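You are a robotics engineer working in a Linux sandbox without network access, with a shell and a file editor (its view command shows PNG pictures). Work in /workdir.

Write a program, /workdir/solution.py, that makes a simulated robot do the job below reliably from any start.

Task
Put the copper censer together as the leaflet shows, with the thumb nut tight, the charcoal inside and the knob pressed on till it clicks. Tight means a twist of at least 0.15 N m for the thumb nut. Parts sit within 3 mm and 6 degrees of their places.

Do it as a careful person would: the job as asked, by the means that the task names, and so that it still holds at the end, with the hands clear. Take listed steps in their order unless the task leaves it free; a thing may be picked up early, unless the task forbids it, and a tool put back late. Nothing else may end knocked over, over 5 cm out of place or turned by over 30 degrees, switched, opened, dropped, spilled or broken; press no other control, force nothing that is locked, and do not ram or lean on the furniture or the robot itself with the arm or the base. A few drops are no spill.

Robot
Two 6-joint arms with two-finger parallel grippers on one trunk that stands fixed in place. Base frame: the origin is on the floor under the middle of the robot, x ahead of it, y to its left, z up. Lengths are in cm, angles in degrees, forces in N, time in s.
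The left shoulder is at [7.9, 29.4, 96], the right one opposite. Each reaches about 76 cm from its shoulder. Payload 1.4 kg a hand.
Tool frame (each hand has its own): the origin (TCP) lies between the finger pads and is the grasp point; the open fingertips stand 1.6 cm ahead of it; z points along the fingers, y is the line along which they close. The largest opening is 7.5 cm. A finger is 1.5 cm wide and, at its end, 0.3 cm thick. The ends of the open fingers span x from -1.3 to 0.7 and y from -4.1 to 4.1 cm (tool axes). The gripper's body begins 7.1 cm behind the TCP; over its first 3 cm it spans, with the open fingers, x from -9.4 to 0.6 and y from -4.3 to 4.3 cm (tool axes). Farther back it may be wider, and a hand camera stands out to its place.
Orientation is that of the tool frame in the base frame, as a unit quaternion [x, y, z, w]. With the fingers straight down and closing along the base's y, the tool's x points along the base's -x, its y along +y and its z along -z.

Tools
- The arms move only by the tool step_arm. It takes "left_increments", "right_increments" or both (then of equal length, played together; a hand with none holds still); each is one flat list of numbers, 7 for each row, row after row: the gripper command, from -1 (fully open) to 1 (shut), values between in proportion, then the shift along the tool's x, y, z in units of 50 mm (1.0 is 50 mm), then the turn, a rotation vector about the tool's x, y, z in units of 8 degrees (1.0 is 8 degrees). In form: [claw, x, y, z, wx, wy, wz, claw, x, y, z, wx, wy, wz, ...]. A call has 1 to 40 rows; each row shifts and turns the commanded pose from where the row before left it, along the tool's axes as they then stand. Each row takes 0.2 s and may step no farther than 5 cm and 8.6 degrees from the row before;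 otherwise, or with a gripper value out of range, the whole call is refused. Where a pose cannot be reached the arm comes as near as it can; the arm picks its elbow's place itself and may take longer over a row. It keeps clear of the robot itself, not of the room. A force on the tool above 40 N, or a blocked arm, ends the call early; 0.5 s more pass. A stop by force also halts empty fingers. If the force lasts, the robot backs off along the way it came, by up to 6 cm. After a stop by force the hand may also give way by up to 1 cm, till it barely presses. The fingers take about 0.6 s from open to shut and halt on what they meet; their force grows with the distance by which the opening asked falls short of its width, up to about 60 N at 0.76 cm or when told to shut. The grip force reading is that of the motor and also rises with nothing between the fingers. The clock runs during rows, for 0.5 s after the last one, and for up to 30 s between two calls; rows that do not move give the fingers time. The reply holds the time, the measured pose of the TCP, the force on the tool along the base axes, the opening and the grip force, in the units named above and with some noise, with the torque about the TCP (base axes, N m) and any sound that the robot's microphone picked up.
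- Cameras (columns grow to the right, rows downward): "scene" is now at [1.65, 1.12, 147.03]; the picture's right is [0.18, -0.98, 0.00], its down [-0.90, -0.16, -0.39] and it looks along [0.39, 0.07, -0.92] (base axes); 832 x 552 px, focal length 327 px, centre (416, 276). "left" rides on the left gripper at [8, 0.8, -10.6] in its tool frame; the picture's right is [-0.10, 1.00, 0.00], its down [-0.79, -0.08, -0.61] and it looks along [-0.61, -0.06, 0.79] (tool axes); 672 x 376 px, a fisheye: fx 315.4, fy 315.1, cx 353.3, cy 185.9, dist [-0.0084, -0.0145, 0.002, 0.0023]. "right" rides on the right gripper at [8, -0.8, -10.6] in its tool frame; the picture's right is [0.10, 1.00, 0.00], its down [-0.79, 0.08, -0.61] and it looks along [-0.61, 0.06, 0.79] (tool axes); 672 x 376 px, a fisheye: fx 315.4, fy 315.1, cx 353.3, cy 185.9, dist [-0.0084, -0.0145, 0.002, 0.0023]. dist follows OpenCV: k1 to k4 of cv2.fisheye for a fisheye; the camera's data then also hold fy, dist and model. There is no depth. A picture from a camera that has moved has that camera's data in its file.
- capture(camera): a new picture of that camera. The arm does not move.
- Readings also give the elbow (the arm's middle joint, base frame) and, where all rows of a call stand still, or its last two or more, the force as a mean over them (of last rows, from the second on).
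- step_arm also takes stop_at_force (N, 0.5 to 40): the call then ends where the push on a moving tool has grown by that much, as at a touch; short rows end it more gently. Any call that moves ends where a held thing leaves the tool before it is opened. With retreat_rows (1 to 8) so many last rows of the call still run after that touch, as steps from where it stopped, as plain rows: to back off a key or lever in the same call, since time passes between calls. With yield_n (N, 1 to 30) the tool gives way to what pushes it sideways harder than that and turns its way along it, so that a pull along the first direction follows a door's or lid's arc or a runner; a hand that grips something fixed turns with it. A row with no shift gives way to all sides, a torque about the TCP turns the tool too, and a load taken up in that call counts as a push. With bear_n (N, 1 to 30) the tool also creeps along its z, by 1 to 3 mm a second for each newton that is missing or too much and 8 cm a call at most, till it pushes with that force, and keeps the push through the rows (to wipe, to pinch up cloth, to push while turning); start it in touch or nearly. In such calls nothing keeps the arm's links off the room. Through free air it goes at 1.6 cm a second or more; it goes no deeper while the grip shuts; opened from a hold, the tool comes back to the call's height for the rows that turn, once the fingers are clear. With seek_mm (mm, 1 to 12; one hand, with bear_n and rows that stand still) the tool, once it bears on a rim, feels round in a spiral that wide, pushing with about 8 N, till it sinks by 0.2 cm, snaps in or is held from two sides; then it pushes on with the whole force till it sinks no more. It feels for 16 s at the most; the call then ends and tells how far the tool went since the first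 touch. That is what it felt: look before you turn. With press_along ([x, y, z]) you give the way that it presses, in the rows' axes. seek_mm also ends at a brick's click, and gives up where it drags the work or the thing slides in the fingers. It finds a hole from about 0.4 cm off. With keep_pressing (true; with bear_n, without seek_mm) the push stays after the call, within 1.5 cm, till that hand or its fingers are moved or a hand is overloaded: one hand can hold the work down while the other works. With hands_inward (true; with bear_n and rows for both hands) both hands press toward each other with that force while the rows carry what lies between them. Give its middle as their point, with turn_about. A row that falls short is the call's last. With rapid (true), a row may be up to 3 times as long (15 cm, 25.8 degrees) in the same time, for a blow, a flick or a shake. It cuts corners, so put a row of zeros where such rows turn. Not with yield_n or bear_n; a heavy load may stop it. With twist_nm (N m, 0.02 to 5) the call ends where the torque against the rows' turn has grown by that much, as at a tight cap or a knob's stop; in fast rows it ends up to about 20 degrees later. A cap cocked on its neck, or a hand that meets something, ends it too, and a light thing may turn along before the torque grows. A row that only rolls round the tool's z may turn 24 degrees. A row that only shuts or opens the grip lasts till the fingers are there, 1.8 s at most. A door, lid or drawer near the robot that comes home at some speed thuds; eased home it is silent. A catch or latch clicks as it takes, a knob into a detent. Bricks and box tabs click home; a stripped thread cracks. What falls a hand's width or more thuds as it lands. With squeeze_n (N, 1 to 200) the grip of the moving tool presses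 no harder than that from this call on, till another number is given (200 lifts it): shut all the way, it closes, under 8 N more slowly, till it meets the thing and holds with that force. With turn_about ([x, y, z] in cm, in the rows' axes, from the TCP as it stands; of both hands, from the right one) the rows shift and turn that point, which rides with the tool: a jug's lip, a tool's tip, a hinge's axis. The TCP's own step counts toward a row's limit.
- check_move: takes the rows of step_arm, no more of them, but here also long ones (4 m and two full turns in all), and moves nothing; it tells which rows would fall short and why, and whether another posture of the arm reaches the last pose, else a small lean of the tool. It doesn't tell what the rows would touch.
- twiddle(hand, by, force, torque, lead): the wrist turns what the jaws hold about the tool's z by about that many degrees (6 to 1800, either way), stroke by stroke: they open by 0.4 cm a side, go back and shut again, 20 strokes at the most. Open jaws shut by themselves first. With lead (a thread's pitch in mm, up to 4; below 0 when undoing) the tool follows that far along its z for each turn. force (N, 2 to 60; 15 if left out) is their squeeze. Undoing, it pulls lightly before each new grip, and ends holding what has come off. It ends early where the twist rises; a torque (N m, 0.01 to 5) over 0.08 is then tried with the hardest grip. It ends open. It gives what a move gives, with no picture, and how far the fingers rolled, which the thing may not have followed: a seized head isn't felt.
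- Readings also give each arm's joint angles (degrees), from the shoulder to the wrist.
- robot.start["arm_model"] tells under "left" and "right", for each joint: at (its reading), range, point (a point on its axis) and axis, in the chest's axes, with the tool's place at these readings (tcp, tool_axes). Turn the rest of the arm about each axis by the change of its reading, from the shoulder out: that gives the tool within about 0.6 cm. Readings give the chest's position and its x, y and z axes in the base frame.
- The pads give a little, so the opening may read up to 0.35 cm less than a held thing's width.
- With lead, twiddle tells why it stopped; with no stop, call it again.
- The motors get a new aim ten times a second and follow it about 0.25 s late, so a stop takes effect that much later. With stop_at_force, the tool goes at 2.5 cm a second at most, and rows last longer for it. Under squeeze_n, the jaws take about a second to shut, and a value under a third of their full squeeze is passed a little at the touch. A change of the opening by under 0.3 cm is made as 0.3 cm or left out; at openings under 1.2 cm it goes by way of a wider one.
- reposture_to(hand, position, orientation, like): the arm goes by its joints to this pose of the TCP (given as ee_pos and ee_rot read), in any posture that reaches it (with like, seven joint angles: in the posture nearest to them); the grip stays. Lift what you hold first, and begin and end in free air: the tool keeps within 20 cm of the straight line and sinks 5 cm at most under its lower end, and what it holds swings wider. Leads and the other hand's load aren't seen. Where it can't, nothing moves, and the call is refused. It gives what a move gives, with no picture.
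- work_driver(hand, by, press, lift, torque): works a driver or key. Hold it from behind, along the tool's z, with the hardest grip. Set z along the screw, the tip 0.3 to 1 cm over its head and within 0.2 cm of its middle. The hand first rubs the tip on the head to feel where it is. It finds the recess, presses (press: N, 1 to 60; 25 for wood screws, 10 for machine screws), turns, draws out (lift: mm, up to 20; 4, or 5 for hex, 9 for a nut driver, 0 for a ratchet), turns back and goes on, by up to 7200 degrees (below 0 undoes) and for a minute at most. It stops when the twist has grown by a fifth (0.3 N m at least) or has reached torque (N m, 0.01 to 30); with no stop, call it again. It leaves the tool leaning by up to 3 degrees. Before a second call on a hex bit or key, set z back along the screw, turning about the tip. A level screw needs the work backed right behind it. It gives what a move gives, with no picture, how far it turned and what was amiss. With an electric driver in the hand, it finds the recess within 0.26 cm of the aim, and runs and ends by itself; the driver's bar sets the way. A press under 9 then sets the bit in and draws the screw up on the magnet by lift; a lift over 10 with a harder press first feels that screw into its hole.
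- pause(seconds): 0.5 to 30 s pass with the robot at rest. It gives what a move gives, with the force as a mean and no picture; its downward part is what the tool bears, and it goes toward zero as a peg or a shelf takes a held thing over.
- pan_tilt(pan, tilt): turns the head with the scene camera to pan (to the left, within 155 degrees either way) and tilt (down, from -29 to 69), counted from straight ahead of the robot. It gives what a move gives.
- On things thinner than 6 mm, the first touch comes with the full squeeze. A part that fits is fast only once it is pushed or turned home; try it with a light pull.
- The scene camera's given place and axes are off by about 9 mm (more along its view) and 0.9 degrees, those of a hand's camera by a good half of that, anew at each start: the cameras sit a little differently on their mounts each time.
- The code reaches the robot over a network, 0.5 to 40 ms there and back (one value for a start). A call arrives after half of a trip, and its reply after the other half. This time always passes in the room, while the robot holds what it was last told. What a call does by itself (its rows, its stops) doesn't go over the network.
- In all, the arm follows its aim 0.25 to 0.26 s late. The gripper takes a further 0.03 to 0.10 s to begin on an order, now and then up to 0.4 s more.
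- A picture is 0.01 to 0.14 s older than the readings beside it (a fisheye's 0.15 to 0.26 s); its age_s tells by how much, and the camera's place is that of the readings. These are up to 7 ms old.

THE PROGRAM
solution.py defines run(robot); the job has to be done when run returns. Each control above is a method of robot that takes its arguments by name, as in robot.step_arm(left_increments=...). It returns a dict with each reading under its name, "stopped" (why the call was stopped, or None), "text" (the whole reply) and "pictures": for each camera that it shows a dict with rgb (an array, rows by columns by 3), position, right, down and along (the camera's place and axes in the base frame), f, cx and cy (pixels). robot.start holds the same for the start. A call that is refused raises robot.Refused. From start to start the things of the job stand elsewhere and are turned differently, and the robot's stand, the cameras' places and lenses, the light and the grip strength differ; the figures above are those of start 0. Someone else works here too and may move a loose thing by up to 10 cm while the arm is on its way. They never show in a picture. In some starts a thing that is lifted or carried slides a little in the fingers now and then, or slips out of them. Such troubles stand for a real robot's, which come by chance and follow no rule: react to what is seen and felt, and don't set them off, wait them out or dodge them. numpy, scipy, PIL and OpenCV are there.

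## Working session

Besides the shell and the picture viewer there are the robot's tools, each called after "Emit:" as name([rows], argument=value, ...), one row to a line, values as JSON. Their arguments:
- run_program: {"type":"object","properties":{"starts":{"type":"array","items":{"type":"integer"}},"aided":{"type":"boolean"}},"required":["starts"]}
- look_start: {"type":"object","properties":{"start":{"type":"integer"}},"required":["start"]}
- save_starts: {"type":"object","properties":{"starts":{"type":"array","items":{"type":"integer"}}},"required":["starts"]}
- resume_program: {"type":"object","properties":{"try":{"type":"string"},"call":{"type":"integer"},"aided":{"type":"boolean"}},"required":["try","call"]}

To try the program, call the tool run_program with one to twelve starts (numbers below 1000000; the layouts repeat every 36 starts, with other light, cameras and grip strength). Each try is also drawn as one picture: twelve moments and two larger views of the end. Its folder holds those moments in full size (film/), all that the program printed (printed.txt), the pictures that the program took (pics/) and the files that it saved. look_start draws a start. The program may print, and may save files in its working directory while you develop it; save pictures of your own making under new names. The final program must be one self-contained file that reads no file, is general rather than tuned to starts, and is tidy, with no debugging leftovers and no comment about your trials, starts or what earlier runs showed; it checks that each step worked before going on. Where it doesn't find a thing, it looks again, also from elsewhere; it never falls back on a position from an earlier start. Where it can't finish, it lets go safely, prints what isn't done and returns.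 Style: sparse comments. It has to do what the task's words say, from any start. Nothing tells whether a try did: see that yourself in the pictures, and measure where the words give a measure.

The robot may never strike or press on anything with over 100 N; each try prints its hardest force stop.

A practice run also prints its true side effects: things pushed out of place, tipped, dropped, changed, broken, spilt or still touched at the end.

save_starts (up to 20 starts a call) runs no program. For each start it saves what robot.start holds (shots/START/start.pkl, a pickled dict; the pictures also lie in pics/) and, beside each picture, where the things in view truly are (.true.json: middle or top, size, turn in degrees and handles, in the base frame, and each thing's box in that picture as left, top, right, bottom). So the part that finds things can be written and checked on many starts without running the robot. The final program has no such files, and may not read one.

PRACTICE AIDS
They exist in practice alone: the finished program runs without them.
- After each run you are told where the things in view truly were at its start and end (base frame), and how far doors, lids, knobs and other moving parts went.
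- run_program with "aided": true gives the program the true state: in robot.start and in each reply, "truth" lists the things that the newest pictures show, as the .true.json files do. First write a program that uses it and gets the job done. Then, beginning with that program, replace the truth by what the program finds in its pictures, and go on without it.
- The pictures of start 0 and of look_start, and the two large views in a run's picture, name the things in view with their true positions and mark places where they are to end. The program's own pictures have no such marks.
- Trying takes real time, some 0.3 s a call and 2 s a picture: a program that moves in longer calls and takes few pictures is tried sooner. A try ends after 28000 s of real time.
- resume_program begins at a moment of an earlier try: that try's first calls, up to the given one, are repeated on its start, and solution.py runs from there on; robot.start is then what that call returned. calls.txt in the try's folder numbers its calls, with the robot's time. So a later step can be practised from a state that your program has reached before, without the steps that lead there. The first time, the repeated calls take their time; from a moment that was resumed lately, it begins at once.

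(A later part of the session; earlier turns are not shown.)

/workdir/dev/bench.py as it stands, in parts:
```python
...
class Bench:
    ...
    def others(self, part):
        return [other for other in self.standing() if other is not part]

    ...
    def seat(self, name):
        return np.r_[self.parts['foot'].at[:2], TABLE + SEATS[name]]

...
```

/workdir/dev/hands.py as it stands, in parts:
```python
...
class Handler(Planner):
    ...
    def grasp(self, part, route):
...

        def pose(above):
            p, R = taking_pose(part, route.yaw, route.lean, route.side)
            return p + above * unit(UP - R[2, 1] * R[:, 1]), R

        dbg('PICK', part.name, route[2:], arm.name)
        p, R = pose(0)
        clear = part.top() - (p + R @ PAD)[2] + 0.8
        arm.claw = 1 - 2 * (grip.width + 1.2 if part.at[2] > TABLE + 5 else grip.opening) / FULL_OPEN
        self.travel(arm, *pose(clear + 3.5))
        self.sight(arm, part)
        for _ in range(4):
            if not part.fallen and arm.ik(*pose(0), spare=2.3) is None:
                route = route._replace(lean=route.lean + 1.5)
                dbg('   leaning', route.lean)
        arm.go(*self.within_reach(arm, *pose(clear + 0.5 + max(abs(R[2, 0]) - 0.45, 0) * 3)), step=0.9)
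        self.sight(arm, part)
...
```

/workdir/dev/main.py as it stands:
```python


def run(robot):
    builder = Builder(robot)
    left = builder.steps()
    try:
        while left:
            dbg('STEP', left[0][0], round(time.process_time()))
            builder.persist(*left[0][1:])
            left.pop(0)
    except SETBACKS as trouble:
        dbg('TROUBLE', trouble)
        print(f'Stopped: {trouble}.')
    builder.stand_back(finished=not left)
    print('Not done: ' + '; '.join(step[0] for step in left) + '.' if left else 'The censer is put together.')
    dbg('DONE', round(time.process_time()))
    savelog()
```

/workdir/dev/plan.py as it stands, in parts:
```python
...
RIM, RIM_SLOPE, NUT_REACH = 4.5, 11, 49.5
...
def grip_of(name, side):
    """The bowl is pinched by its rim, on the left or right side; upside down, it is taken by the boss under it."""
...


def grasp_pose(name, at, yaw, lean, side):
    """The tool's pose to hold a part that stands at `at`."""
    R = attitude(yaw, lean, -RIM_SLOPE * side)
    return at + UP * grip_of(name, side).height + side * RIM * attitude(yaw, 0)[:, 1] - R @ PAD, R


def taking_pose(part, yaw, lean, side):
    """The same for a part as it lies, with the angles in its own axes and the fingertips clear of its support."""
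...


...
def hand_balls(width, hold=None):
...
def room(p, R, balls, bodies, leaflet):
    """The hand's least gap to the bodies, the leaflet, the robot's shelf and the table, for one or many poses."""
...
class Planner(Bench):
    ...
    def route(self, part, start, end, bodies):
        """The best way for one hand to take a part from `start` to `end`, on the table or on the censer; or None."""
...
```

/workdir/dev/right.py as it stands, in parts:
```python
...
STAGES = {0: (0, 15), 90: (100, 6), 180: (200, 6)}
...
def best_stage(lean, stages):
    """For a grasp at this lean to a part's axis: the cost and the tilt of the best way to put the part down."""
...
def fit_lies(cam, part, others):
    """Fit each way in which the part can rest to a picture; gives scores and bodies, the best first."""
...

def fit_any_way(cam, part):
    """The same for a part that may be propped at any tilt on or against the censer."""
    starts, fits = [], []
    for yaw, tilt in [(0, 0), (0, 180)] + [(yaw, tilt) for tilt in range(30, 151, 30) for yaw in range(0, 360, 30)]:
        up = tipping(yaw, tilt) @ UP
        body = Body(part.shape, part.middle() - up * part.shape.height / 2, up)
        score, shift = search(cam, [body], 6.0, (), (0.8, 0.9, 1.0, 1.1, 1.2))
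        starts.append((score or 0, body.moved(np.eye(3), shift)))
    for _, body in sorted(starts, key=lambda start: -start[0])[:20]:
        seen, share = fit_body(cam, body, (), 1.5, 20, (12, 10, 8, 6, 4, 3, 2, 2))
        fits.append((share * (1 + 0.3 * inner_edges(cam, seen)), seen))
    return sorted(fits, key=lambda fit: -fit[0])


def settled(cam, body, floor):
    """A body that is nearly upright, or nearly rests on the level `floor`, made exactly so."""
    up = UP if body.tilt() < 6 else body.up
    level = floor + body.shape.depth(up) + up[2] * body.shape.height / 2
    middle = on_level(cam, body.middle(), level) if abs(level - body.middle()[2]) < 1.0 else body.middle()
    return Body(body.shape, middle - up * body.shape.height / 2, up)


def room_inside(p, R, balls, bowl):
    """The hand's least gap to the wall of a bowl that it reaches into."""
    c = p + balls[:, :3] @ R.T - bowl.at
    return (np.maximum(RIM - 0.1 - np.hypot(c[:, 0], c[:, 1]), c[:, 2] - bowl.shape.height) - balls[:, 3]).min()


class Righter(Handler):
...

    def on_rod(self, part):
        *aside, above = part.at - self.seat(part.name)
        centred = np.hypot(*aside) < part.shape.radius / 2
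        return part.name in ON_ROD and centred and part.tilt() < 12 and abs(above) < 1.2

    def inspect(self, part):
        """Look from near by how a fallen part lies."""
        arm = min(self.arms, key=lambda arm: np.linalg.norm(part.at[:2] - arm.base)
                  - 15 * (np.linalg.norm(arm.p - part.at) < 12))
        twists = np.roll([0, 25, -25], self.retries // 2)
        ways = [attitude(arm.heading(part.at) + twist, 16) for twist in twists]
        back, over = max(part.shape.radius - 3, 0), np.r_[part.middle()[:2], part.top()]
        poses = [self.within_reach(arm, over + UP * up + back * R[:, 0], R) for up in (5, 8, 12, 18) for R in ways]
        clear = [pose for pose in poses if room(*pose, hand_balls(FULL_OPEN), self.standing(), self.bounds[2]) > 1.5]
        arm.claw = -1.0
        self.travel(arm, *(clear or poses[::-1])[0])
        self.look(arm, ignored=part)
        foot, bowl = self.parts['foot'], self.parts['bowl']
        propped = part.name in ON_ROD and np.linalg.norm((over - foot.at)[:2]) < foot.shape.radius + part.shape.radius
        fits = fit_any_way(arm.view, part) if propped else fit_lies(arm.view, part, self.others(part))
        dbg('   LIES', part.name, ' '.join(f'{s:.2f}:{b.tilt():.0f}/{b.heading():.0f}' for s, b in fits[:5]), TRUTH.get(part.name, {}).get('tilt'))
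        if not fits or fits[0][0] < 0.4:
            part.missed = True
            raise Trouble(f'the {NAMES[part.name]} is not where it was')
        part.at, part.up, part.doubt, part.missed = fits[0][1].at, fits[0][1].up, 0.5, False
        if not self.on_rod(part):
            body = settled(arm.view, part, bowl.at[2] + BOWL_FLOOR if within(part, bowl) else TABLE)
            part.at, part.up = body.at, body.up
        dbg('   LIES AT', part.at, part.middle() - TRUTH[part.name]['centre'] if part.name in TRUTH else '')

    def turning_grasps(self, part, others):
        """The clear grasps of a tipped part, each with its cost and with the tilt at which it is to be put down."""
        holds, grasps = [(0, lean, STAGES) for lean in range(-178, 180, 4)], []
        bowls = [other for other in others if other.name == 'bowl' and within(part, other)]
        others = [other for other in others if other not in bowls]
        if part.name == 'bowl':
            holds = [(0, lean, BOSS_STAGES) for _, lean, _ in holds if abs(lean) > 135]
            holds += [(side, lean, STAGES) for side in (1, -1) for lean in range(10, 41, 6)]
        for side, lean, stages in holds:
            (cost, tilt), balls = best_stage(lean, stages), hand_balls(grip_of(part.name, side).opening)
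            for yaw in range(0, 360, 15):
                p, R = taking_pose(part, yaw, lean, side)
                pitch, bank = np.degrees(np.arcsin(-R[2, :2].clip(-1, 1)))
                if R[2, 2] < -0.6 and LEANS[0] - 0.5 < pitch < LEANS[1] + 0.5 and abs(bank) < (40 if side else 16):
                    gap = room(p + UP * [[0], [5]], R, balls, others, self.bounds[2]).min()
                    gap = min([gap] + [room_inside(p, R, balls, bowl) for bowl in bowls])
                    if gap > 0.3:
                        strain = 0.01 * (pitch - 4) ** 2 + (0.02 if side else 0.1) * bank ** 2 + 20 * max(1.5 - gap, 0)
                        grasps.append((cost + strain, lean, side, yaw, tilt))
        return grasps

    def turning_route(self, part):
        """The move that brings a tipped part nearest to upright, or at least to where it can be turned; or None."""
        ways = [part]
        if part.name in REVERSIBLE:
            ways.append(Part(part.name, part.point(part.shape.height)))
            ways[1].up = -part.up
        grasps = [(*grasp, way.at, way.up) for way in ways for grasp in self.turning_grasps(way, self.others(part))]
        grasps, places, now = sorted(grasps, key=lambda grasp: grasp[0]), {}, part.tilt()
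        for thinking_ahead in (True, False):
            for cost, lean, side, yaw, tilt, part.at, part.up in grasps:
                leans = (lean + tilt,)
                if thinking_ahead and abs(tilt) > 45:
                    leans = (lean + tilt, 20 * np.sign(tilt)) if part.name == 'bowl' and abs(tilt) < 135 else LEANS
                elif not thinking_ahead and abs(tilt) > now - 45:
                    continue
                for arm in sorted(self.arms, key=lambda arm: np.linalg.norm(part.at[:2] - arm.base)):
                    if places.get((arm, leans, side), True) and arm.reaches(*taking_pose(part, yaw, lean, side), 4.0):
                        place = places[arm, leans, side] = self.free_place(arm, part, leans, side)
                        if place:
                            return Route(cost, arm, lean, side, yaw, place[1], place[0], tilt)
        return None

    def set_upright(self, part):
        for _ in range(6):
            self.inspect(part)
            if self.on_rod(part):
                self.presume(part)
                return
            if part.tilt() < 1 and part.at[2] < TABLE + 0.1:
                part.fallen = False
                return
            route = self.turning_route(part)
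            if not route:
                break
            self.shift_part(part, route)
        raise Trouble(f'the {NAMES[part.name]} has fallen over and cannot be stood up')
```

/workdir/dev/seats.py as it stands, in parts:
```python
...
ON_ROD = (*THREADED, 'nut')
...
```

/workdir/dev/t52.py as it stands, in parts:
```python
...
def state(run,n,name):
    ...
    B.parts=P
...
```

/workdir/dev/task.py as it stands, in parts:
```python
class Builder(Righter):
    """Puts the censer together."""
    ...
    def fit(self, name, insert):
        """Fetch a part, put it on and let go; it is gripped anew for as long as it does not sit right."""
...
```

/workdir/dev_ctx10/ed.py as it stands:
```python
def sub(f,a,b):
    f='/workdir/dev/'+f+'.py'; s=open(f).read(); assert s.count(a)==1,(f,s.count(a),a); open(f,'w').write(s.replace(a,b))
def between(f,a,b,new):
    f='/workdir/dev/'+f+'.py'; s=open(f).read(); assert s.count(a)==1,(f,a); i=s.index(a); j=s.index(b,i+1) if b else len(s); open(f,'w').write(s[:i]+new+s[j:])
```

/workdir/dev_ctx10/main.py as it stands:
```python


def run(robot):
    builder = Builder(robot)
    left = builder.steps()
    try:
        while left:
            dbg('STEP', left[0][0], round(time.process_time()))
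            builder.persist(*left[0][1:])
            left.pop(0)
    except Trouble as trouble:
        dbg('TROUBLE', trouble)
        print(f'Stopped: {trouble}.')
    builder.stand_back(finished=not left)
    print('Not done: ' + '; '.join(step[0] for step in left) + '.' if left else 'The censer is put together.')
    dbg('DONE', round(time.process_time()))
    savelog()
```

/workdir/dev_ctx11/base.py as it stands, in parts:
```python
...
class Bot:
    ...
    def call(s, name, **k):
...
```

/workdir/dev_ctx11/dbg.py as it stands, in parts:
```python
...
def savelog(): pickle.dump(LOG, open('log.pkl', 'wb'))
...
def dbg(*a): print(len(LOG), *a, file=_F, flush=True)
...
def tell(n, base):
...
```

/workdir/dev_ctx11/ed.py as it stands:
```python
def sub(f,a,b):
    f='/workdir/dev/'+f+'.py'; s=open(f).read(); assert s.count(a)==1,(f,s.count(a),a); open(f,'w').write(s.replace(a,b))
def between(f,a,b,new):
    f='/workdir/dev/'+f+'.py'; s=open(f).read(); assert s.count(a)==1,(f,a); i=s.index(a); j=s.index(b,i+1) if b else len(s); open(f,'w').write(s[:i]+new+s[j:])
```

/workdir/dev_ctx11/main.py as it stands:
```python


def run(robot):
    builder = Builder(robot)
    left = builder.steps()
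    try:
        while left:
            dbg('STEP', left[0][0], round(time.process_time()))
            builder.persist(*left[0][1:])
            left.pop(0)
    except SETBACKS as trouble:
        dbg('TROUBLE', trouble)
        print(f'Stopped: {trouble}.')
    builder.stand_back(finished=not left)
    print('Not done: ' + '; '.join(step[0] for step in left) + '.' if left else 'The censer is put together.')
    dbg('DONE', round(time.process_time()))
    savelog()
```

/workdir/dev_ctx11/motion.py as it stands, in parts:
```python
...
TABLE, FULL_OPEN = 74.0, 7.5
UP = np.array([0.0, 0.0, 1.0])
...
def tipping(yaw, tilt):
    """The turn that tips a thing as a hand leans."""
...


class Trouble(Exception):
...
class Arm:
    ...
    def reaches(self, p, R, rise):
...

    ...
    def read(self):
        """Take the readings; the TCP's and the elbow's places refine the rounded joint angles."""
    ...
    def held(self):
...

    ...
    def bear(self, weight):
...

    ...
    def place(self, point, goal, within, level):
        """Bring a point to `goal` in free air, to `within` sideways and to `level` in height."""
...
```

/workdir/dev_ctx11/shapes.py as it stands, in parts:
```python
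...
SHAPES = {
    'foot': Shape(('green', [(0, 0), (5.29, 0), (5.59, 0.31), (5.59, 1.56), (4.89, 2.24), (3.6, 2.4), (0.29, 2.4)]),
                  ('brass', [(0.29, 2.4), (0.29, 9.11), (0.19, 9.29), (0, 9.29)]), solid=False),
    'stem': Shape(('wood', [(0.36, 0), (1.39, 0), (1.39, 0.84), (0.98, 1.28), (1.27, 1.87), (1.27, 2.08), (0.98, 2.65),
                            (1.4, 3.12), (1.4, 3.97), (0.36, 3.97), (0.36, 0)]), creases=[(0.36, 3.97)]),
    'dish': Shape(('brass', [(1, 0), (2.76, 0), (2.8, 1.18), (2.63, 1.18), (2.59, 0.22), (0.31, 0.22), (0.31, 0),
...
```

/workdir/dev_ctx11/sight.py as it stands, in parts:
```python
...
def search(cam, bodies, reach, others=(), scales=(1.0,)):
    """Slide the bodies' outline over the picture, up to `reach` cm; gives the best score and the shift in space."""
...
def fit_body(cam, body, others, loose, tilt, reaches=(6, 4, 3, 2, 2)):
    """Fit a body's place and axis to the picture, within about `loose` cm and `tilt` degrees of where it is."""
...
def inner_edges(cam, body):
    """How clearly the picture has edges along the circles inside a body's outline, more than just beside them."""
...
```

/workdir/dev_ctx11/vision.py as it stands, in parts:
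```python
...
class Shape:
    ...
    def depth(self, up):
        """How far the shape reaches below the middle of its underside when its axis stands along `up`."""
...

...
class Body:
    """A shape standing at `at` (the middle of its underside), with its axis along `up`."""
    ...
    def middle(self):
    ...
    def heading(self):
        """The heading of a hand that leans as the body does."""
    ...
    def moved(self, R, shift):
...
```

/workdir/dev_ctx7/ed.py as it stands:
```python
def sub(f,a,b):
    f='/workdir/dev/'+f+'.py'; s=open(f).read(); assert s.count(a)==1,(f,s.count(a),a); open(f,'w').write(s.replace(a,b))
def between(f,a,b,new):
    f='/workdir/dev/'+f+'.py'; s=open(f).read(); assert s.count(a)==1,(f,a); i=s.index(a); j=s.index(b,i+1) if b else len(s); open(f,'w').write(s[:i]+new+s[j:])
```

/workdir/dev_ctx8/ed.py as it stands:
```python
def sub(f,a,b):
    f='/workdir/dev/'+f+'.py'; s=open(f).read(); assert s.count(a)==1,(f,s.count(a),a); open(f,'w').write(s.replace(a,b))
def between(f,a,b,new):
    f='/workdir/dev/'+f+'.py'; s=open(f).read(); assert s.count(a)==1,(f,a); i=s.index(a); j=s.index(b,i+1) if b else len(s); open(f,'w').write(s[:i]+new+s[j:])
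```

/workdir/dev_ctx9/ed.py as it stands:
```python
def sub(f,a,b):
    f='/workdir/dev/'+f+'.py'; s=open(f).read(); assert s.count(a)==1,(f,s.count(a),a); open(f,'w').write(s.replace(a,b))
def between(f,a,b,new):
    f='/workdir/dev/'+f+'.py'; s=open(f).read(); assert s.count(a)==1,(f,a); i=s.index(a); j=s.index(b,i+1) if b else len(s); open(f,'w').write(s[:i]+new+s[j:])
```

```bash
cd /workdir; cat > dev/t53.py <<'E'
__name__='x'
exec(open('/workdir/dev/t52.py').read())
for run,n,name,at,tilt,head in (('047_start312',266,'nut',[45.73,4.41,84.22],156,-175),('047_start317',367,'nut',[42.63,-3.91,83.82],89,-41)):
    B,cam,part,l=state(run,n,name); part.at=np.array(at); part.up=tipping(head,tilt)@UP
    bowl=B.parts['bowl']; others=[o for o in B.others(part) if o is not bowl]
    for w in (4.8,3.8):
        balls=hand_balls(w); out=[]
        for lean in range(-178,180,4):
            for yaw in range(0,360,15):
                p,R=taking_pose(part,yaw,lean,0); pitch,bank=np.degrees(np.arcsin(-R[2,:2].clip(-1,1)))
                if R[2,2]<-0.6 and -38.5<pitch<46.5 and abs(bank)<16:
                    c=p+balls[:,:3]@R.T-bowl.at; g=np.maximum(4.4-np.hypot(c[:,0],c[:,1]),c[:,2]-4.96)-balls[:,3]
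                    out.append((round(g.min(),2),int(g.argmin()),round(room(p,R,balls,others,B.bounds[2]),2),lean,yaw,round(pitch),best_stage(lean,STAGES)[1],[a.name[0] for a in B.arms if a.reaches(p,R,4)]))
        out.sort(reverse=True); print(run,w,[tuple(float(v) if isinstance(v,np.floating) else v for v in o) for o in out[:7]])
E
python3 dev/t53.py
```

```text
047_start312 4.8 [(0.11, 12, 1.15, -170, 345, 34, 180, ['l', 'r']), (0.06, 3, 1.19, -166, 165, -10, 180, []), (0.04, 12, 1.13, -174, 345, 30, 180, ['l', 'r']), (0.0, 2, 1.14, -170, 0, 34, 180, ['l', 'r']), (-0.03, 12, 1.11, -178, 345, 26, 180, ['l', 'r']), (-0.04, 3, 1.16, -162, 165, -6, 180, []), (-0.06, 2, 1.12, -174, 0, 30, 180, ['l', 'r'])]
047_start312 3.8 [(0.38, 29, 1.12, -170, 345, 34, 180, ['l', 'r']), (0.38, 12, 1.11, -174, 345, 30, 180, ['l', 'r']), (0.35, 3, 1.07, -162, 165, -6, 180, []), (0.3, 12, 1.09, -178, 345, 26, 180, ['l', 'r']), (0.29, 2, 1.1, -174, 0, 30, 180, ['l', 'r']), (0.24, 12, 1.15, -170, 330, 31, 180, ['l', 'r']), (0.24, 3, 1.03, -158, 165, -2, 180, [])]
047_start317 4.8 [(0.17, 14, 1.04, 122, 195, 32, -90, []), (0.11, 3, 0.97, -94, 15, -5, 90, []), (0.1, 14, 1.03, 118, 195, 28, -90, []), (0.02, 14, 1.01, 114, 195, 24, -90, []), (0.02, 2, 1.46, 122, 180, 33, -90, []), (0.01, 3, 0.95, -90, 15, -1, 90, []), (-0.03, 13, 1.71, -106, 0, -17, 90, ['r'])]
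047_start317 3.8 [(0.41, 2, 1.46, 122, 180, 33, -90, []), (0.4, 3, 1.07, -90, 15, -1, 90, []), (0.35, 13, 1.56, -102, 0, -13, 90, ['r']), (0.34, 2, 1.47, 118, 180, 29, -90, []), (0.32, 6, 1.09, -94, 15, -5, 90, []), (0.3, 14, 1.18, 122, 195, 32, -90, []), (0.29, 3, 1.05, -86, 15, 3, 90, [])]
```

```bash
cd /workdir; python3 - <<'E'
exec(open('dev/ed.py').read())
between('right','''def fit_any_way(cam, part):''','''def settled(''','''def on_rod(body, seat):
    """Tell whether a body is on the rod, at its seat or a little above."""
    *aside, above = body.at - seat
    return np.hypot(*aside) < body.shape.radius / 2 and abs(above) < 1.2 and body.tilt() < 12


def fit_any_way(cam, part, seat):
    """The same as fit_lies for a part that is on the rod, or else propped at any tilt on or against the censer."""
    starts, fits = [(1.0, Body(part.shape, seat))], []
    for yaw, tilt in [(0, 0), (0, 180)] + [(yaw, tilt) for tilt in range(30, 151, 30) for yaw in range(0, 360, 30)]:
        up = tipping(yaw, tilt) @ UP
        body = Body(part.shape, part.middle() - up * part.shape.height / 2, up)
        score, shift = search(cam, [body], 6.0, (), (0.8, 0.9, 1.0, 1.1, 1.2))
        starts.append((score or 0, body.moved(np.eye(3), shift)))
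    for _, body in sorted(starts, key=lambda start: -start[0])[:20]:
        seen, share = fit_body(cam, body, (), 1.5, 20, (12, 10, 8, 6, 4, 3, 2, 2))
        fits.append((share * (1 + 0.3 * inner_edges(cam, seen)) * (1 + 0.5 * on_rod(seen, seat)), seen))
    return sorted(fits, key=lambda fit: -fit[0])


''')
between('right','''    def on_rod(self, part):''','''    def inspect(''','')
sub('right',"""        foot, bowl = self.parts['foot'], self.parts['bowl']
        propped = part.name in ON_ROD and np.linalg.norm((over - foot.at)[:2]) < foot.shape.radius + part.shape.radius
        fits = fit_any_way(arm.view, part) if propped else fit_lies(arm.view, part, self.others(part))
""","""        seat, bowl = self.seat(part.name), self.parts['bowl']
        propped = part.name in ON_ROD and np.linalg.norm((over - seat)[:2]) < SHAPES['foot'].radius + part.shape.radius
        fits = fit_any_way(arm.view, part, seat) if propped else fit_lies(arm.view, part, self.others(part))
""")
sub('right',"        if not self.on_rod(part):\n","        if not on_rod(part, seat):\n")
sub('right',"            if self.on_rod(part):\n","            if on_rod(part, self.seat(part.name)):\n")
sub('right',"hand_balls(grip_of(part.name, side).opening)","hand_balls(opening_for(part, side))")
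sub('right',"np.maximum(RIM - 0.1 - np.hypot","np.maximum(RIM + 0.1 - np.hypot")
sub('right',"""        grasps, places, now = sorted(grasps, key=lambda grasp: grasp[0]), {}, part.tilt()
""","""        grasps, places = sorted(grasps, key=lambda grasp: grasp[0]), {}
        most = np.inf if part.at[2] - part.shape.depth(part.up) > TABLE + 1 else part.tilt() - 45
""")
sub('right',"abs(tilt) > now - 45:","abs(tilt) > most:")
sub('plan','''def grasp_pose(name''','''def opening_for(part, side):
    """How far the fingers open to take a part; on the censer there is less room."""
    grip = grip_of(part.name, side)
    return grip.width + 1.2 if part.at[2] > TABLE + 5 else grip.opening


def grasp_pose(name''')
sub('hands',"arm.claw = 1 - 2 * (grip.width + 1.2 if part.at[2] > TABLE + 5 else grip.opening) / FULL_OPEN","arm.claw = 1 - 2 * opening_for(part, route.side) / FULL_OPEN")
E
python3 dev/t52.py 2>&1 | grep -E "^047|Route|None" | cut -c1-200
cat > dev/t54.py <<'E'
__name__='x'
exec(open('/workdir/dev/t52.py').read())
from multiprocessing import Pool
def one(c):
    run,n,name=c
    B,cam,part,l=state('047_start%d'%run,n,name); t=l['T'][name]; seat=B.seat(name)
    fits=fit_any_way(cam,part,seat); off=np.r_[seat[:2]-l['T']['foot']['centre'][:2],0]
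    return f"{c} true {t['tilt']} "+' | '.join(f"{s:.2f}:{b.tilt():.0f}/{b.heading():.0f} {on_rod(b,seat)} {(b.middle()-t['centre']-off).round(1)}" for s,b in fits[:2])
with Pool(2) as P:
    for r in P.map(one,[(312,166,'bowl'),(313,170,'bowl'),(315,131,'dish'),(315,165,'dish'),(318,155,'dish'),(320,131,'dish'),(320,216,'nut'),(312,266,'nut'),(317,346,'nut'),(317,356,'nut'),(319,118,'dish'),(316,123,'dish'),(314,221,'bowl'),(321,176,'dish'),(321,302,'dish')]): print(r)
E
python3 dev/t54.py
```

```text
047_start312 15 foot [43.82  4.08 74.  ] mid [46.01  4.43 83.59]
Route(cost=np.float64(228.73683556927978), arm=<__main__.Arm object at 0x7f869e4e9940>, lean=-178, side=0, yaw=0, end_yaw=np.float64(52.57927835242319), end=array([39.33, 25.66, 74.  ]), tilt=180)
047_start317 14 foot [43.7  -4.15 74.  ] mid [42.11 -3.46 83.83]
Route(cost=np.float64(123.78645142228433), arm=<__main__.Arm object at 0x7f869e2fdd10>, lean=-98, side=0, yaw=0, end_yaw=np.float64(-75.28006538791867), end=array([ 39.16, -24.31,  74.  ]), tilt=90)
047_start319 83 foot [48.5  13.74 74.  ] mid [50.6  13.61 79.6 ]
Route(cost=np.float64(101.90457512093148), arm=<__main__.Arm object at 0x7f869e2fe5d0>, lean=-94, side=0, yaw=0, end_yaw=np.float64(-1.515741281249249), end=array([45.69, 28.96, 74.  ]), tilt=90)
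047_start319 86 foot [48.5  13.74 74.  ] mid [50.56 13.58 79.59]
Route(cost=np.float64(101.81639015845334), arm=<__main__.Arm object at 0x7f869e2fe0d0>, lean=86, side=0, yaw=0, end_yaw=np.float64(-1.515741281249249), end=array([45.69, 28.96, 74.  ]), tilt=-90)Traceback (most recent call last):
  File "/workdir/dev/t54.py", line 10, in <module>
    for r in P.map(one,[(312,166,'bowl'),(313,170,'bowl'),(315,131,'dish'),(315,165,'dish'),(318,155,'dish'),(320,131,'dish'),(320,216,'nut'),(312,266,'nut'),(317,346,'nut'),(317,356,'nut'),(319,118,'dish'),(316,123,'dish'),(314,221,'bowl'),(321,176,'dish'),(321,302,'dish')]): print(r)
             ~~~~~^^^^^^^^^^^^^^^^^^^^^^^^^^^^^^^^^^^^^^^^^^^^^^^^^^^^^^^^^^^^^^^^^^^^^^^^^^^^^^^^^^^^^^^^^^^^^^^^^^^^^^^^^^^^^^^^^^^^^^^^^^^^^^^^^^^^^^^^^^^^^^^^^^^^^^^^^^^^^^^^^^^^^^^^^^^^^^^^^^^^^^^^^^^^^^^^^^^^^^^^^^^^^^^^^^^^^^^^^^^^^^^^^^^^^^^^^^^^^^^^^^^^^^^^^^^^^^^^^^
    return self._map_async(func, iterable, mapstar, chunksize).get()
           ~~~~~~~~~~~~~~~~~~~~~~~~~~~~~~~~~~~~~~~~~~~~~~~~~~~~~~~^^
    raise self._value
    put(task)
    ~~~^^^^^^
    self._send_bytes(_ForkingPickler.dumps(obj))
                     ~~~~~~~~~~~~~~~~~~~~~^^^^^
    cls(buf, protocol).dump(obj)
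    ~~~~~~~~~~~~~~~~~~~~~~~^^^^^
_pickle.PicklingError: Can't pickle <function one at 0x7f7f64d97920>: import of module 'x' failed
```

```bash
cd /workdir; sed -i "s/^from multiprocessing import Pool/__name__='__main__'\nfrom multiprocessing import Pool/" dev/t54.py; python3 dev/t54.py
```

```text
(312, 166, 'bowl') true 0 2.11:0/-73 True [ 0.  -0.  -0.1] | 0.74:5/-50 True [ 0.9 -0.5 -1. ]
(313, 170, 'bowl') true 0 2.11:1/21 True [ 0.1 -0.1  0. ] | 2.02:0/-42 True [ 0.1 -0.1  0.1]
(315, 131, 'dish') true 0 1.38:2/-18 True [-0.  0. -0.] | 1.37:2/-25 True [-0.  0. -0.]
(315, 165, 'dish') true 0 1.44:2/33 True [-0.2  0.1  0.1] | 1.40:2/22 True [-0.1  0.1  0.1]
(318, 155, 'dish') true 0 1.36:1/114 True [-0.2  0.1  0.3] | 1.35:1/108 True [-0.2  0.1  0.3]
(320, 131, 'dish') true 0 1.34:3/-84 True [-0.2 -0.1  0.4] | 1.34:3/-90 True [-0.2 -0.1  0.4]
(320, 216, 'nut') true 0 0.94:8/49 False [ 0.6  0.5 -1. ] | 0.91:9/23 False [ 0.6  0.5 -1.1]
(312, 266, 'nut') true 156 1.32:156/-175 False [ 0.  -0.1 -0.2] | 1.30:156/-178 False [ 0.1 -0.1 -0.2]
(317, 346, 'nut') true 90 1.08:87/-37 False [ 0.7  0.7 -1.5] | 0.97:93/-43 False [ 0.7  0.5 -1.3]
(317, 356, 'nut') true 90 0.69:124/-59 False [ 0.3 -0.1 -0.4] | 0.57:130/-60 False [ 0.9  0.1 -1.3]
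(319, 118, 'dish') true 77 0.89:26/180 False [ 0.2 -0.2  0.3] | 0.88:26/180 False [ 0.2 -0.1  0.3]
(316, 123, 'dish') true 77 0.79:77/-171 False [-0.1  0.1  0.1] | 0.77:104/9 False [-0.2  0.3  0.5]
(314, 221, 'bowl') true 38 0.27:129/-124 False [ 9.6 -1.  -3.1] | 0.25:133/-115 False [ 9.9 -1.1 -3.1]
(321, 176, 'dish') true 180 0.25:88/111 False [27.1 -7.8 73. ] | 0.24:87/-63 False [32.1 -5.9 70.5]
(321, 302, 'dish') true 180 0.81:38/-175 False [29.8  2.  79.4] | 0.80:144/6 False [30.1  2.3 79.1]
```

```bash
cd /workdir; python3 - <<'E'
exec(open('dev/ed.py').read())
sub('right',"np.hypot(*aside) < body.shape.radius / 2 and","np.hypot(*aside) < 0.75 * body.shape.radius and")
E
cat > dev/x9.py <<'E'

# practice harness: strand the bowl on the rod's tip and the nut in the bowl
_hover = Builder.hover
TODO = ['bowl', 'nut']
def hover(self, arm, base, z, yaw):
    _hover(self, arm, base, z, yaw)
    n = arm.load.name
    if n in TODO:
        TODO.remove(n)
        a = RNG.uniform(0, 6.28); off = np.r_[np.cos(a), np.sin(a)] * (1.2 if n == 'nut' else 0.12)
        arm.place(arm.hold.at, np.r_[base.at[:2] + off, z + (1.0 if n == 'nut' else 0.5)], 0.08, 0.3)
        dbg('DROP', n, tell(n, 'foot'))
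        part = arm.load; part.at[:2] = arm.held().at[:2]
        arm.load = arm.hold = None; arm.bear(0)
        arm.grip(min(arm.width + 0.8, 7.5), rows=4)
        self.link.call('pause', seconds=2.0)
        self.link.call('capture', camera=arm.name)
        dbg('DROPPED', n, tell(n, 'foot'))
        raise Trouble(f'the {n} slipped out (test)')
Builder.hover = hover
Builder.tighten = lambda self: None
_steps = Builder.steps
Builder.steps = lambda self: _steps(self)[:6]
_run = run
def run(robot):
    global RNG
    RNG = np.random.default_rng(int(abs(sum(robot.start['left_ee_pos'])) * 1000))
    try: _run(robot)
    finally: savelog()
E
./build.sh main.py x9.py
```

```text
(no output)
```

Emit:
run_program(starts=[324,325,326,327,328,329,330,331], aided=true)

```text
start 324: the program ran to its end; ended at 698 s after 344 calls; force stops 0; side effects: none; picture: runs/048_start324/film.png
truly, at the start (base frame, cm): onyx censer foot middle [55.6, 14.9, 78.7], turned 86.0 degrees; turned stem middle [44.8, 19.5, 76.0], turned -1.0 degrees; brass ash dish middle [36.1, 17.7, 74.6], turned 154.0 degrees; copper bowl middle [45.1, 30.5, 76.5], turned 70.0 degrees; iron fire pan middle [39.6, -17.7, 75.6], turned 86.0 degrees; charcoal disc middle [35.7, -3.3, 74.6], turned 47.0 degrees; pierced lid middle [52.1, -9.7, 77.2], turned -58.0 degrees; thumb nut middle [40.6, -11.6, 74.7], turned -116.0 degrees; wooden knob middle [39.8, 5.0, 75.2], turned 122.0 degrees
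truly, at the end (base frame, cm): onyx censer foot middle [43.1, 8.6, 78.7], turned 73.0 degrees; turned stem middle [43.1, 8.5, 78.4], turned -15.0 degrees; copper bowl middle [43.1, 8.5, 83.2], turned 50.0 degrees; iron fire pan middle [39.6, -17.7, 75.6], turned 86.0 degrees; charcoal disc middle [35.7, -3.3, 74.6], turned 47.0 degrees; pierced lid middle [52.1, -9.7, 77.2], turned -58.0 degrees; thumb nut middle [43.1, 8.6, 83.8], turned 161.0 degrees; wooden knob middle [35.1, 27.8, 75.2], turned 154.0 degrees
Looking again: the bowl slipped out (test).
Looking again: the nut slipped out (test).
Looking again: the thumb nut is not where it was.
The censer is put together.

start 325: the program ran to its end; ended at 1071 s after 415 calls; force stops 0; side effects: none; picture: runs/048_start325/film.png
truly, at the start (base frame, cm): onyx censer foot middle [47.8, 1.7, 78.7], turned -133.0 degrees; turned stem middle [35.6, 10.2, 76.0], turned -147.0 degrees; brass ash dish middle [39.8, 26.3, 74.6], turned -175.0 degrees; copper bowl middle [49.9, 18.0, 76.5], turned 3.0 degrees; iron fire pan middle [39.6, -17.8, 75.6], turned 17.0 degrees; charcoal disc middle [58.7, -10.5, 74.6], turned 128.0 degrees; pierced lid middle [61.9, -27.8, 77.2], turned 167.0 degrees; thumb nut middle [48.6, -10.8, 74.7], turned 46.0 degrees; wooden knob middle [36.4, 20.2, 75.2], turned 100.0 degrees
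truly, at the end (base frame, cm): onyx censer foot middle [41.2, 4.1, 78.7], turned -136.0 degrees; copper bowl middle [41.2, 4.1, 83.2], turned -14.0 degrees; iron fire pan middle [39.6, -17.8, 75.6], turned 17.0 degrees; charcoal disc middle [58.7, -10.5, 74.6], turned 128.0 degrees; pierced lid middle [61.9, -27.8, 77.2], turned 167.0 degrees; thumb nut middle [42.7, 3.7, 83.3], turned 87.0 degrees; wooden knob middle [36.4, 20.2, 75.2], turned 100.0 degrees
Looking again: the bowl slipped out (test).
Looking again: the thumb nut is not where it was.
Looking again: the thumb nut is not where it was.
Looking again: the nut slipped out (test).
Looking again: the thumb nut is not where it was.
Looking again: the thumb nut is not where it was.
Looking again: the thumb nut is not where it was.
Looking again: the thumb nut is not where it was.
Looking again: the thumb nut is not where it was.
Looking again: the thumb nut is not where it was.
Stopped: the thumb nut is not where it was.
Not done: screw the thumb nut on tight.

start 326: the program ran to its end; ended at 1128 s after 427 calls; force stops 0; side effects: none; picture: runs/048_start326/film.png
truly, at the start (base frame, cm): onyx censer foot middle [48.2, -11.9, 78.7], turned 51.0 degrees; turned stem middle [53.5, 9.9, 76.0], turned 176.0 degrees; brass ash dish middle [36.4, 22.3, 74.6], turned -167.0 degrees; copper bowl middle [49.0, 21.4, 76.5], turned -156.0 degrees; iron fire pan middle [36.0, -33.2, 75.6], turned -20.0 degrees; charcoal disc middle [36.3, -16.2, 74.6], turned -68.0 degrees; pierced lid middle [51.8, -31.0, 77.2], turned -161.0 degrees; thumb nut middle [34.3, 12.8, 74.7], turned -27.0 degrees; wooden knob middle [45.7, 2.3, 75.2], turned -45.0 degrees
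truly, at the end (base frame, cm): onyx censer foot middle [44.6, -10.4, 78.7], turned 54.0 degrees; turned stem middle [44.7, -10.5, 78.4], turned 151.0 degrees; brass ash dish middle [44.7, -10.5, 81.0], turned 162.0 degrees; copper bowl middle [44.7, -10.4, 83.2], turned 169.0 degrees; iron fire pan middle [36.0, -33.2, 75.6], turned -20.0 degrees; charcoal disc middle [36.3, -16.2, 74.6], turned -68.0 degrees; pierced lid middle [51.8, -31.0, 77.2], turned -161.0 degrees; thumb nut middle [44.7, -11.9, 83.4], turned -61.0 degrees; wooden knob middle [45.7, 2.3, 75.2], turned -45.0 degrees
Looking again: the bowl slipped out (test).
Looking again: the knob is not where it was.
Looking again: the nut slipped out (test).
Looking again: the thumb nut is not where it was.
Looking again: the thumb nut is not where it was.
Looking again: the thumb nut has fallen over and cannot be stood up.
Looking again: the thumb nut is not where it was.
Looking again: the thumb nut is not where it was.
Looking again: the thumb nut is not where it was.
Looking again: the thumb nut is not where it was.
Stopped: the thumb nut is not where it was.
Not done: screw the thumb nut on tight.

start 327: the program ran to its end; ended at 944 s after 363 calls; force stops 0; side effects: none; picture: runs/048_start327/film.png
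truly, at the start (base frame, cm): onyx censer foot middle [36.1, -10.6, 78.7], turned -33.0 degrees; turned stem middle [32.2, 4.8, 76.0], turned 16.0 degrees; brass ash dish middle [34.1, 18.5, 74.6], turned 113.0 degrees; copper bowl middle [51.1, -4.7, 76.5], turned 179.0 degrees; iron fire pan middle [30.3, -26.3, 75.6], turned -91.0 degrees; charcoal disc middle [56.6, -30.5, 74.6], turned 24.0 degrees; pierced lid middle [31.5, -36.9, 77.2], turned 177.0 degrees; thumb nut middle [41.9, 12.6, 74.7], turned 119.0 degrees; wooden knob middle [53.5, 6.0, 75.2], turned 177.0 degrees; leaflet middle [67.7, -0.2, 87.3], turned -91.0 degrees
truly, at the end (base frame, cm): onyx censer foot middle [38.3, -3.1, 78.7], turned -25.0 degrees; turned stem middle [38.2, -3.1, 78.4], turned 15.0 degrees; brass ash dish middle [38.3, -3.1, 81.0], turned 104.0 degrees; copper bowl middle [38.4, -3.1, 83.2], turned -139.0 degrees; iron fire pan middle [30.3, -26.3, 75.6], turned -91.0 degrees; charcoal disc middle [56.6, -30.5, 74.6], turned 24.0 degrees; pierced lid middle [31.5, -36.9, 77.2], turned 177.0 degrees; thumb nut middle [37.1, -3.7, 83.4], turned 105.0 degrees; wooden knob middle [53.5, 6.0, 75.2], turned 177.0 degrees
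Looking again: the bowl slipped out (test).
Looking again: the thumb nut is not where it was.
Looking again: the nut slipped out (test).
Looking again: the thumb nut has fallen over and cannot be stood up.
Looking again: the thumb nut has fallen over and cannot be stood up.
Looking again: the thumb nut is not where it was.
Looking again: the thumb nut is not where it was.
Looking again: the thumb nut is not where it was.
Looking again: the thumb nut has fallen over and cannot be stood up.
Looking again: the thumb nut is not where it was.
The censer is put together.

start 328: the program ran to its end; ended at 802 s after 341 calls; force stops 0; side effects: none; picture: runs/048_start328/film.png
truly, at the start (base frame, cm): onyx censer foot middle [54.3, 2.7, 78.7], turned 172.0 degrees; turned stem middle [38.9, 24.7, 76.0], turned 72.0 degrees; brass ash dish middle [42.4, 13.0, 74.6], turned -45.0 degrees; copper bowl middle [52.1, 31.0, 76.5], turned -42.0 degrees; iron fire pan middle [36.9, -12.9, 75.6], turned -149.0 degrees; charcoal disc middle [37.8, 2.9, 74.6], turned -87.0 degrees; pierced lid middle [48.9, -14.8, 77.2], turned 85.0 degrees; thumb nut middle [58.0, -29.7, 74.7], turned 32.0 degrees; wooden knob middle [51.3, 13.8, 75.2], turned -55.0 degrees
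truly, at the end (base frame, cm): onyx censer foot middle [40.0, 1.1, 78.7], turned 162.0 degrees; turned stem middle [40.0, 1.1, 78.4], turned 38.0 degrees; copper bowl middle [40.0, 1.1, 83.2], turned -110.0 degrees; iron fire pan middle [36.9, -12.9, 75.6], turned -149.0 degrees; charcoal disc middle [39.1, -22.7, 74.6], turned -121.0 degrees; pierced lid middle [48.9, -14.8, 77.2], turned 85.0 degrees; thumb nut middle [38.8, 0.5, 83.4], turned 76.0 degrees; wooden knob middle [51.3, 13.8, 75.2], turned -55.0 degrees
Looking again: the bowl slipped out (test).
Looking again: the nut slipped out (test).
Looking again: the thumb nut is not where it was.
Looking again: the thumb nut has fallen over and cannot be stood up.
Looking again: the thumb nut is not where it was.
Looking again: the thumb nut has fallen over and cannot be stood up.
The censer is put together.

start 329: the program ran to its end; ended at 1517 s after 610 calls; force stops 0; side effects: none; picture: runs/048_start329/film.png
truly, at the start (base frame, cm): onyx censer foot middle [52.0, -3.7, 78.7], turned -25.0 degrees; turned stem middle [53.7, 12.3, 76.0], turned 73.0 degrees; brass ash dish middle [37.8, 16.8, 74.6], turned 8.0 degrees; copper bowl middle [57.0, 22.9, 76.5], turned -151.0 degrees; iron fire pan middle [56.6, -31.0, 75.6], turned 55.0 degrees; charcoal disc middle [40.7, -32.7, 74.6], turned -111.0 degrees; pierced lid middle [46.1, -21.3, 77.2], turned -88.0 degrees; thumb nut middle [35.4, -3.4, 74.7], turned -102.0 degrees; wooden knob middle [36.0, 8.6, 75.2], turned -144.0 degrees; leaflet middle [72.0, -8.4, 87.3], turned -90.0 degrees
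truly, at the end (base frame, cm): onyx censer foot middle [41.6, -3.8, 78.7], turned -19.0 degrees; turned stem middle [41.6, -3.8, 78.4], turned 51.0 degrees; copper bowl middle [41.5, -3.8, 83.2], turned -84.0 degrees; iron fire pan middle [56.6, -31.0, 75.6], turned 55.0 degrees; charcoal disc middle [40.7, -32.7, 74.6], turned -111.0 degrees; pierced lid middle [46.1, -21.3, 77.2], turned -88.0 degrees; thumb nut middle [41.8, -5.0, 83.4], turned -101.0 degrees; wooden knob middle [35.4, 8.3, 75.2], turned -136.0 degrees
Looking again: the bowl slipped out (test).
Looking again: the bowl is not where it was.
Looking again: cannot find the knob.
Looking again: the nut slipped out (test).
Looking again: the thumb nut is not where it was.
Looking again: the thumb nut is not where it was.
Looking again: the thumb nut is not where it was.
Looking again: the thumb nut is not where it was.
Looking again: the thumb nut is not where it was.
Looking again: the thumb nut is not where it was.
Looking again: the thumb nut is not where it was.
Looking again: the thumb nut is not where it was.
Stopped: the thumb nut is not where it was.
Not done: screw the thumb nut on tight.

start 330: the program ran to its end; ended at 917 s after 374 calls; force stops 0; side effects: none; picture: runs/048_start330/film.png
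truly, at the start (base frame, cm): onyx censer foot middle [50.1, -5.1, 78.7], turned -104.0 degrees; turned stem middle [48.4, 13.4, 76.0], turned -133.0 degrees; brass ash dish middle [42.6, 23.4, 74.6], turned 171.0 degrees; copper bowl middle [63.2, 22.2, 76.5], turned -176.0 degrees; iron fire pan middle [39.7, -22.4, 75.6], turned 150.0 degrees; charcoal disc middle [49.1, -35.8, 74.6], turned 26.0 degrees; pierced lid middle [53.8, -21.3, 77.2], turned -90.0 degrees; thumb nut middle [44.8, 7.3, 74.7], turned -31.0 degrees; wooden knob middle [39.6, 2.3, 75.2], turned 10.0 degrees; leaflet middle [73.0, -6.7, 87.3], turned -90.0 degrees
truly, at the end (base frame, cm): onyx censer foot middle [40.8, -10.4, 78.7], turned -105.0 degrees; turned stem middle [40.8, -10.5, 78.4], turned -158.0 degrees; brass ash dish middle [40.8, -10.4, 81.0], turned 131.0 degrees; copper bowl middle [40.8, -10.4, 83.2], turned 158.0 degrees; iron fire pan middle [39.7, -22.4, 75.6], turned 150.0 degrees; charcoal disc middle [49.1, -35.8, 74.6], turned 26.0 degrees; pierced lid middle [53.8, -21.3, 77.2], turned -90.0 degrees; thumb nut middle [42.0, -7.8, 84.0], turned -7.0 degrees; wooden knob middle [39.6, 2.3, 75.2], turned 10.0 degrees
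Looking again: the bowl slipped out of the fingers.
Looking again: the bowl slipped out (test).
Looking again: the bowl is not where it was.
Looking again: the nut slipped out (test).
Looking again: the thumb nut has fallen over and cannot be stood up.
Looking again: the thumb nut has fallen over and cannot be stood up.
Looking again: the thumb nut has fallen over and cannot be stood up.
Looking again: the thumb nut has fallen over and cannot be stood up.
Looking again: the thumb nut has fallen over and cannot be stood up.
Looking again: the thumb nut has fallen over and cannot be stood up.
Looking again: the thumb nut has fallen over and cannot be stood up.
Looking again: the thumb nut has fallen over and cannot be stood up.
Stopped: the thumb nut has fallen over and cannot be stood up.
Not done: screw the thumb nut on tight.

start 331: the program ran to its end; ended at 1349 s after 565 calls; force stops 0; side effects: none; picture: runs/048_start331/film.png
truly, at the start (base frame, cm): onyx censer foot middle [56.4, -22.4, 78.7], turned -162.0 degrees; turned stem middle [45.3, 4.9, 76.0], turned 86.0 degrees; brass ash dish middle [46.7, 20.2, 74.6], turned 101.0 degrees; copper bowl middle [62.3, 6.2, 76.5], turned -88.0 degrees; iron fire pan middle [65.1, -3.7, 75.6], turned 3.0 degrees; charcoal disc middle [54.3, -38.7, 74.6], turned 136.0 degrees; pierced lid middle [49.1, -5.2, 77.2], turned 107.0 degrees; thumb nut middle [48.5, 11.6, 74.7], turned -19.0 degrees; wooden knob middle [56.2, 16.1, 75.2], turned -5.0 degrees
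truly, at the end (base frame, cm): onyx censer foot middle [48.2, -15.9, 78.7], turned -152.0 degrees; turned stem middle [48.2, -15.9, 78.4], turned 63.0 degrees; brass ash dish middle [48.1, -15.9, 81.0], turned 55.0 degrees; copper bowl middle [48.3, -15.9, 83.2], turned -134.0 degrees; iron fire pan middle [65.1, -3.7, 75.6], turned 3.0 degrees; charcoal disc middle [54.3, -38.7, 74.6], turned 136.0 degrees; pierced lid middle [47.4, -32.9, 77.2], turned 74.0 degrees; thumb nut middle [49.0, -14.5, 83.2], turned -47.0 degrees; wooden knob middle [56.2, 16.1, 75.2], turned -5.0 degrees
Looking again: the bowl slipped out (test).
Looking again: the nut slipped out (test).
Looking again: the thumb nut is not where it was.
Looking again: the thumb nut is not where it was.
Looking again: the thumb nut is not where it was.
Looking again: the thumb nut is not where it was.
Looking again: the thumb nut is not where it was.
Looking again: the thumb nut is not where it was.
Looking again: the thumb nut is not where it was.
Looking again: the thumb nut is not where it was.
Stopped: the thumb nut is not where it was.
Not done: screw the thumb nut on tight.
```

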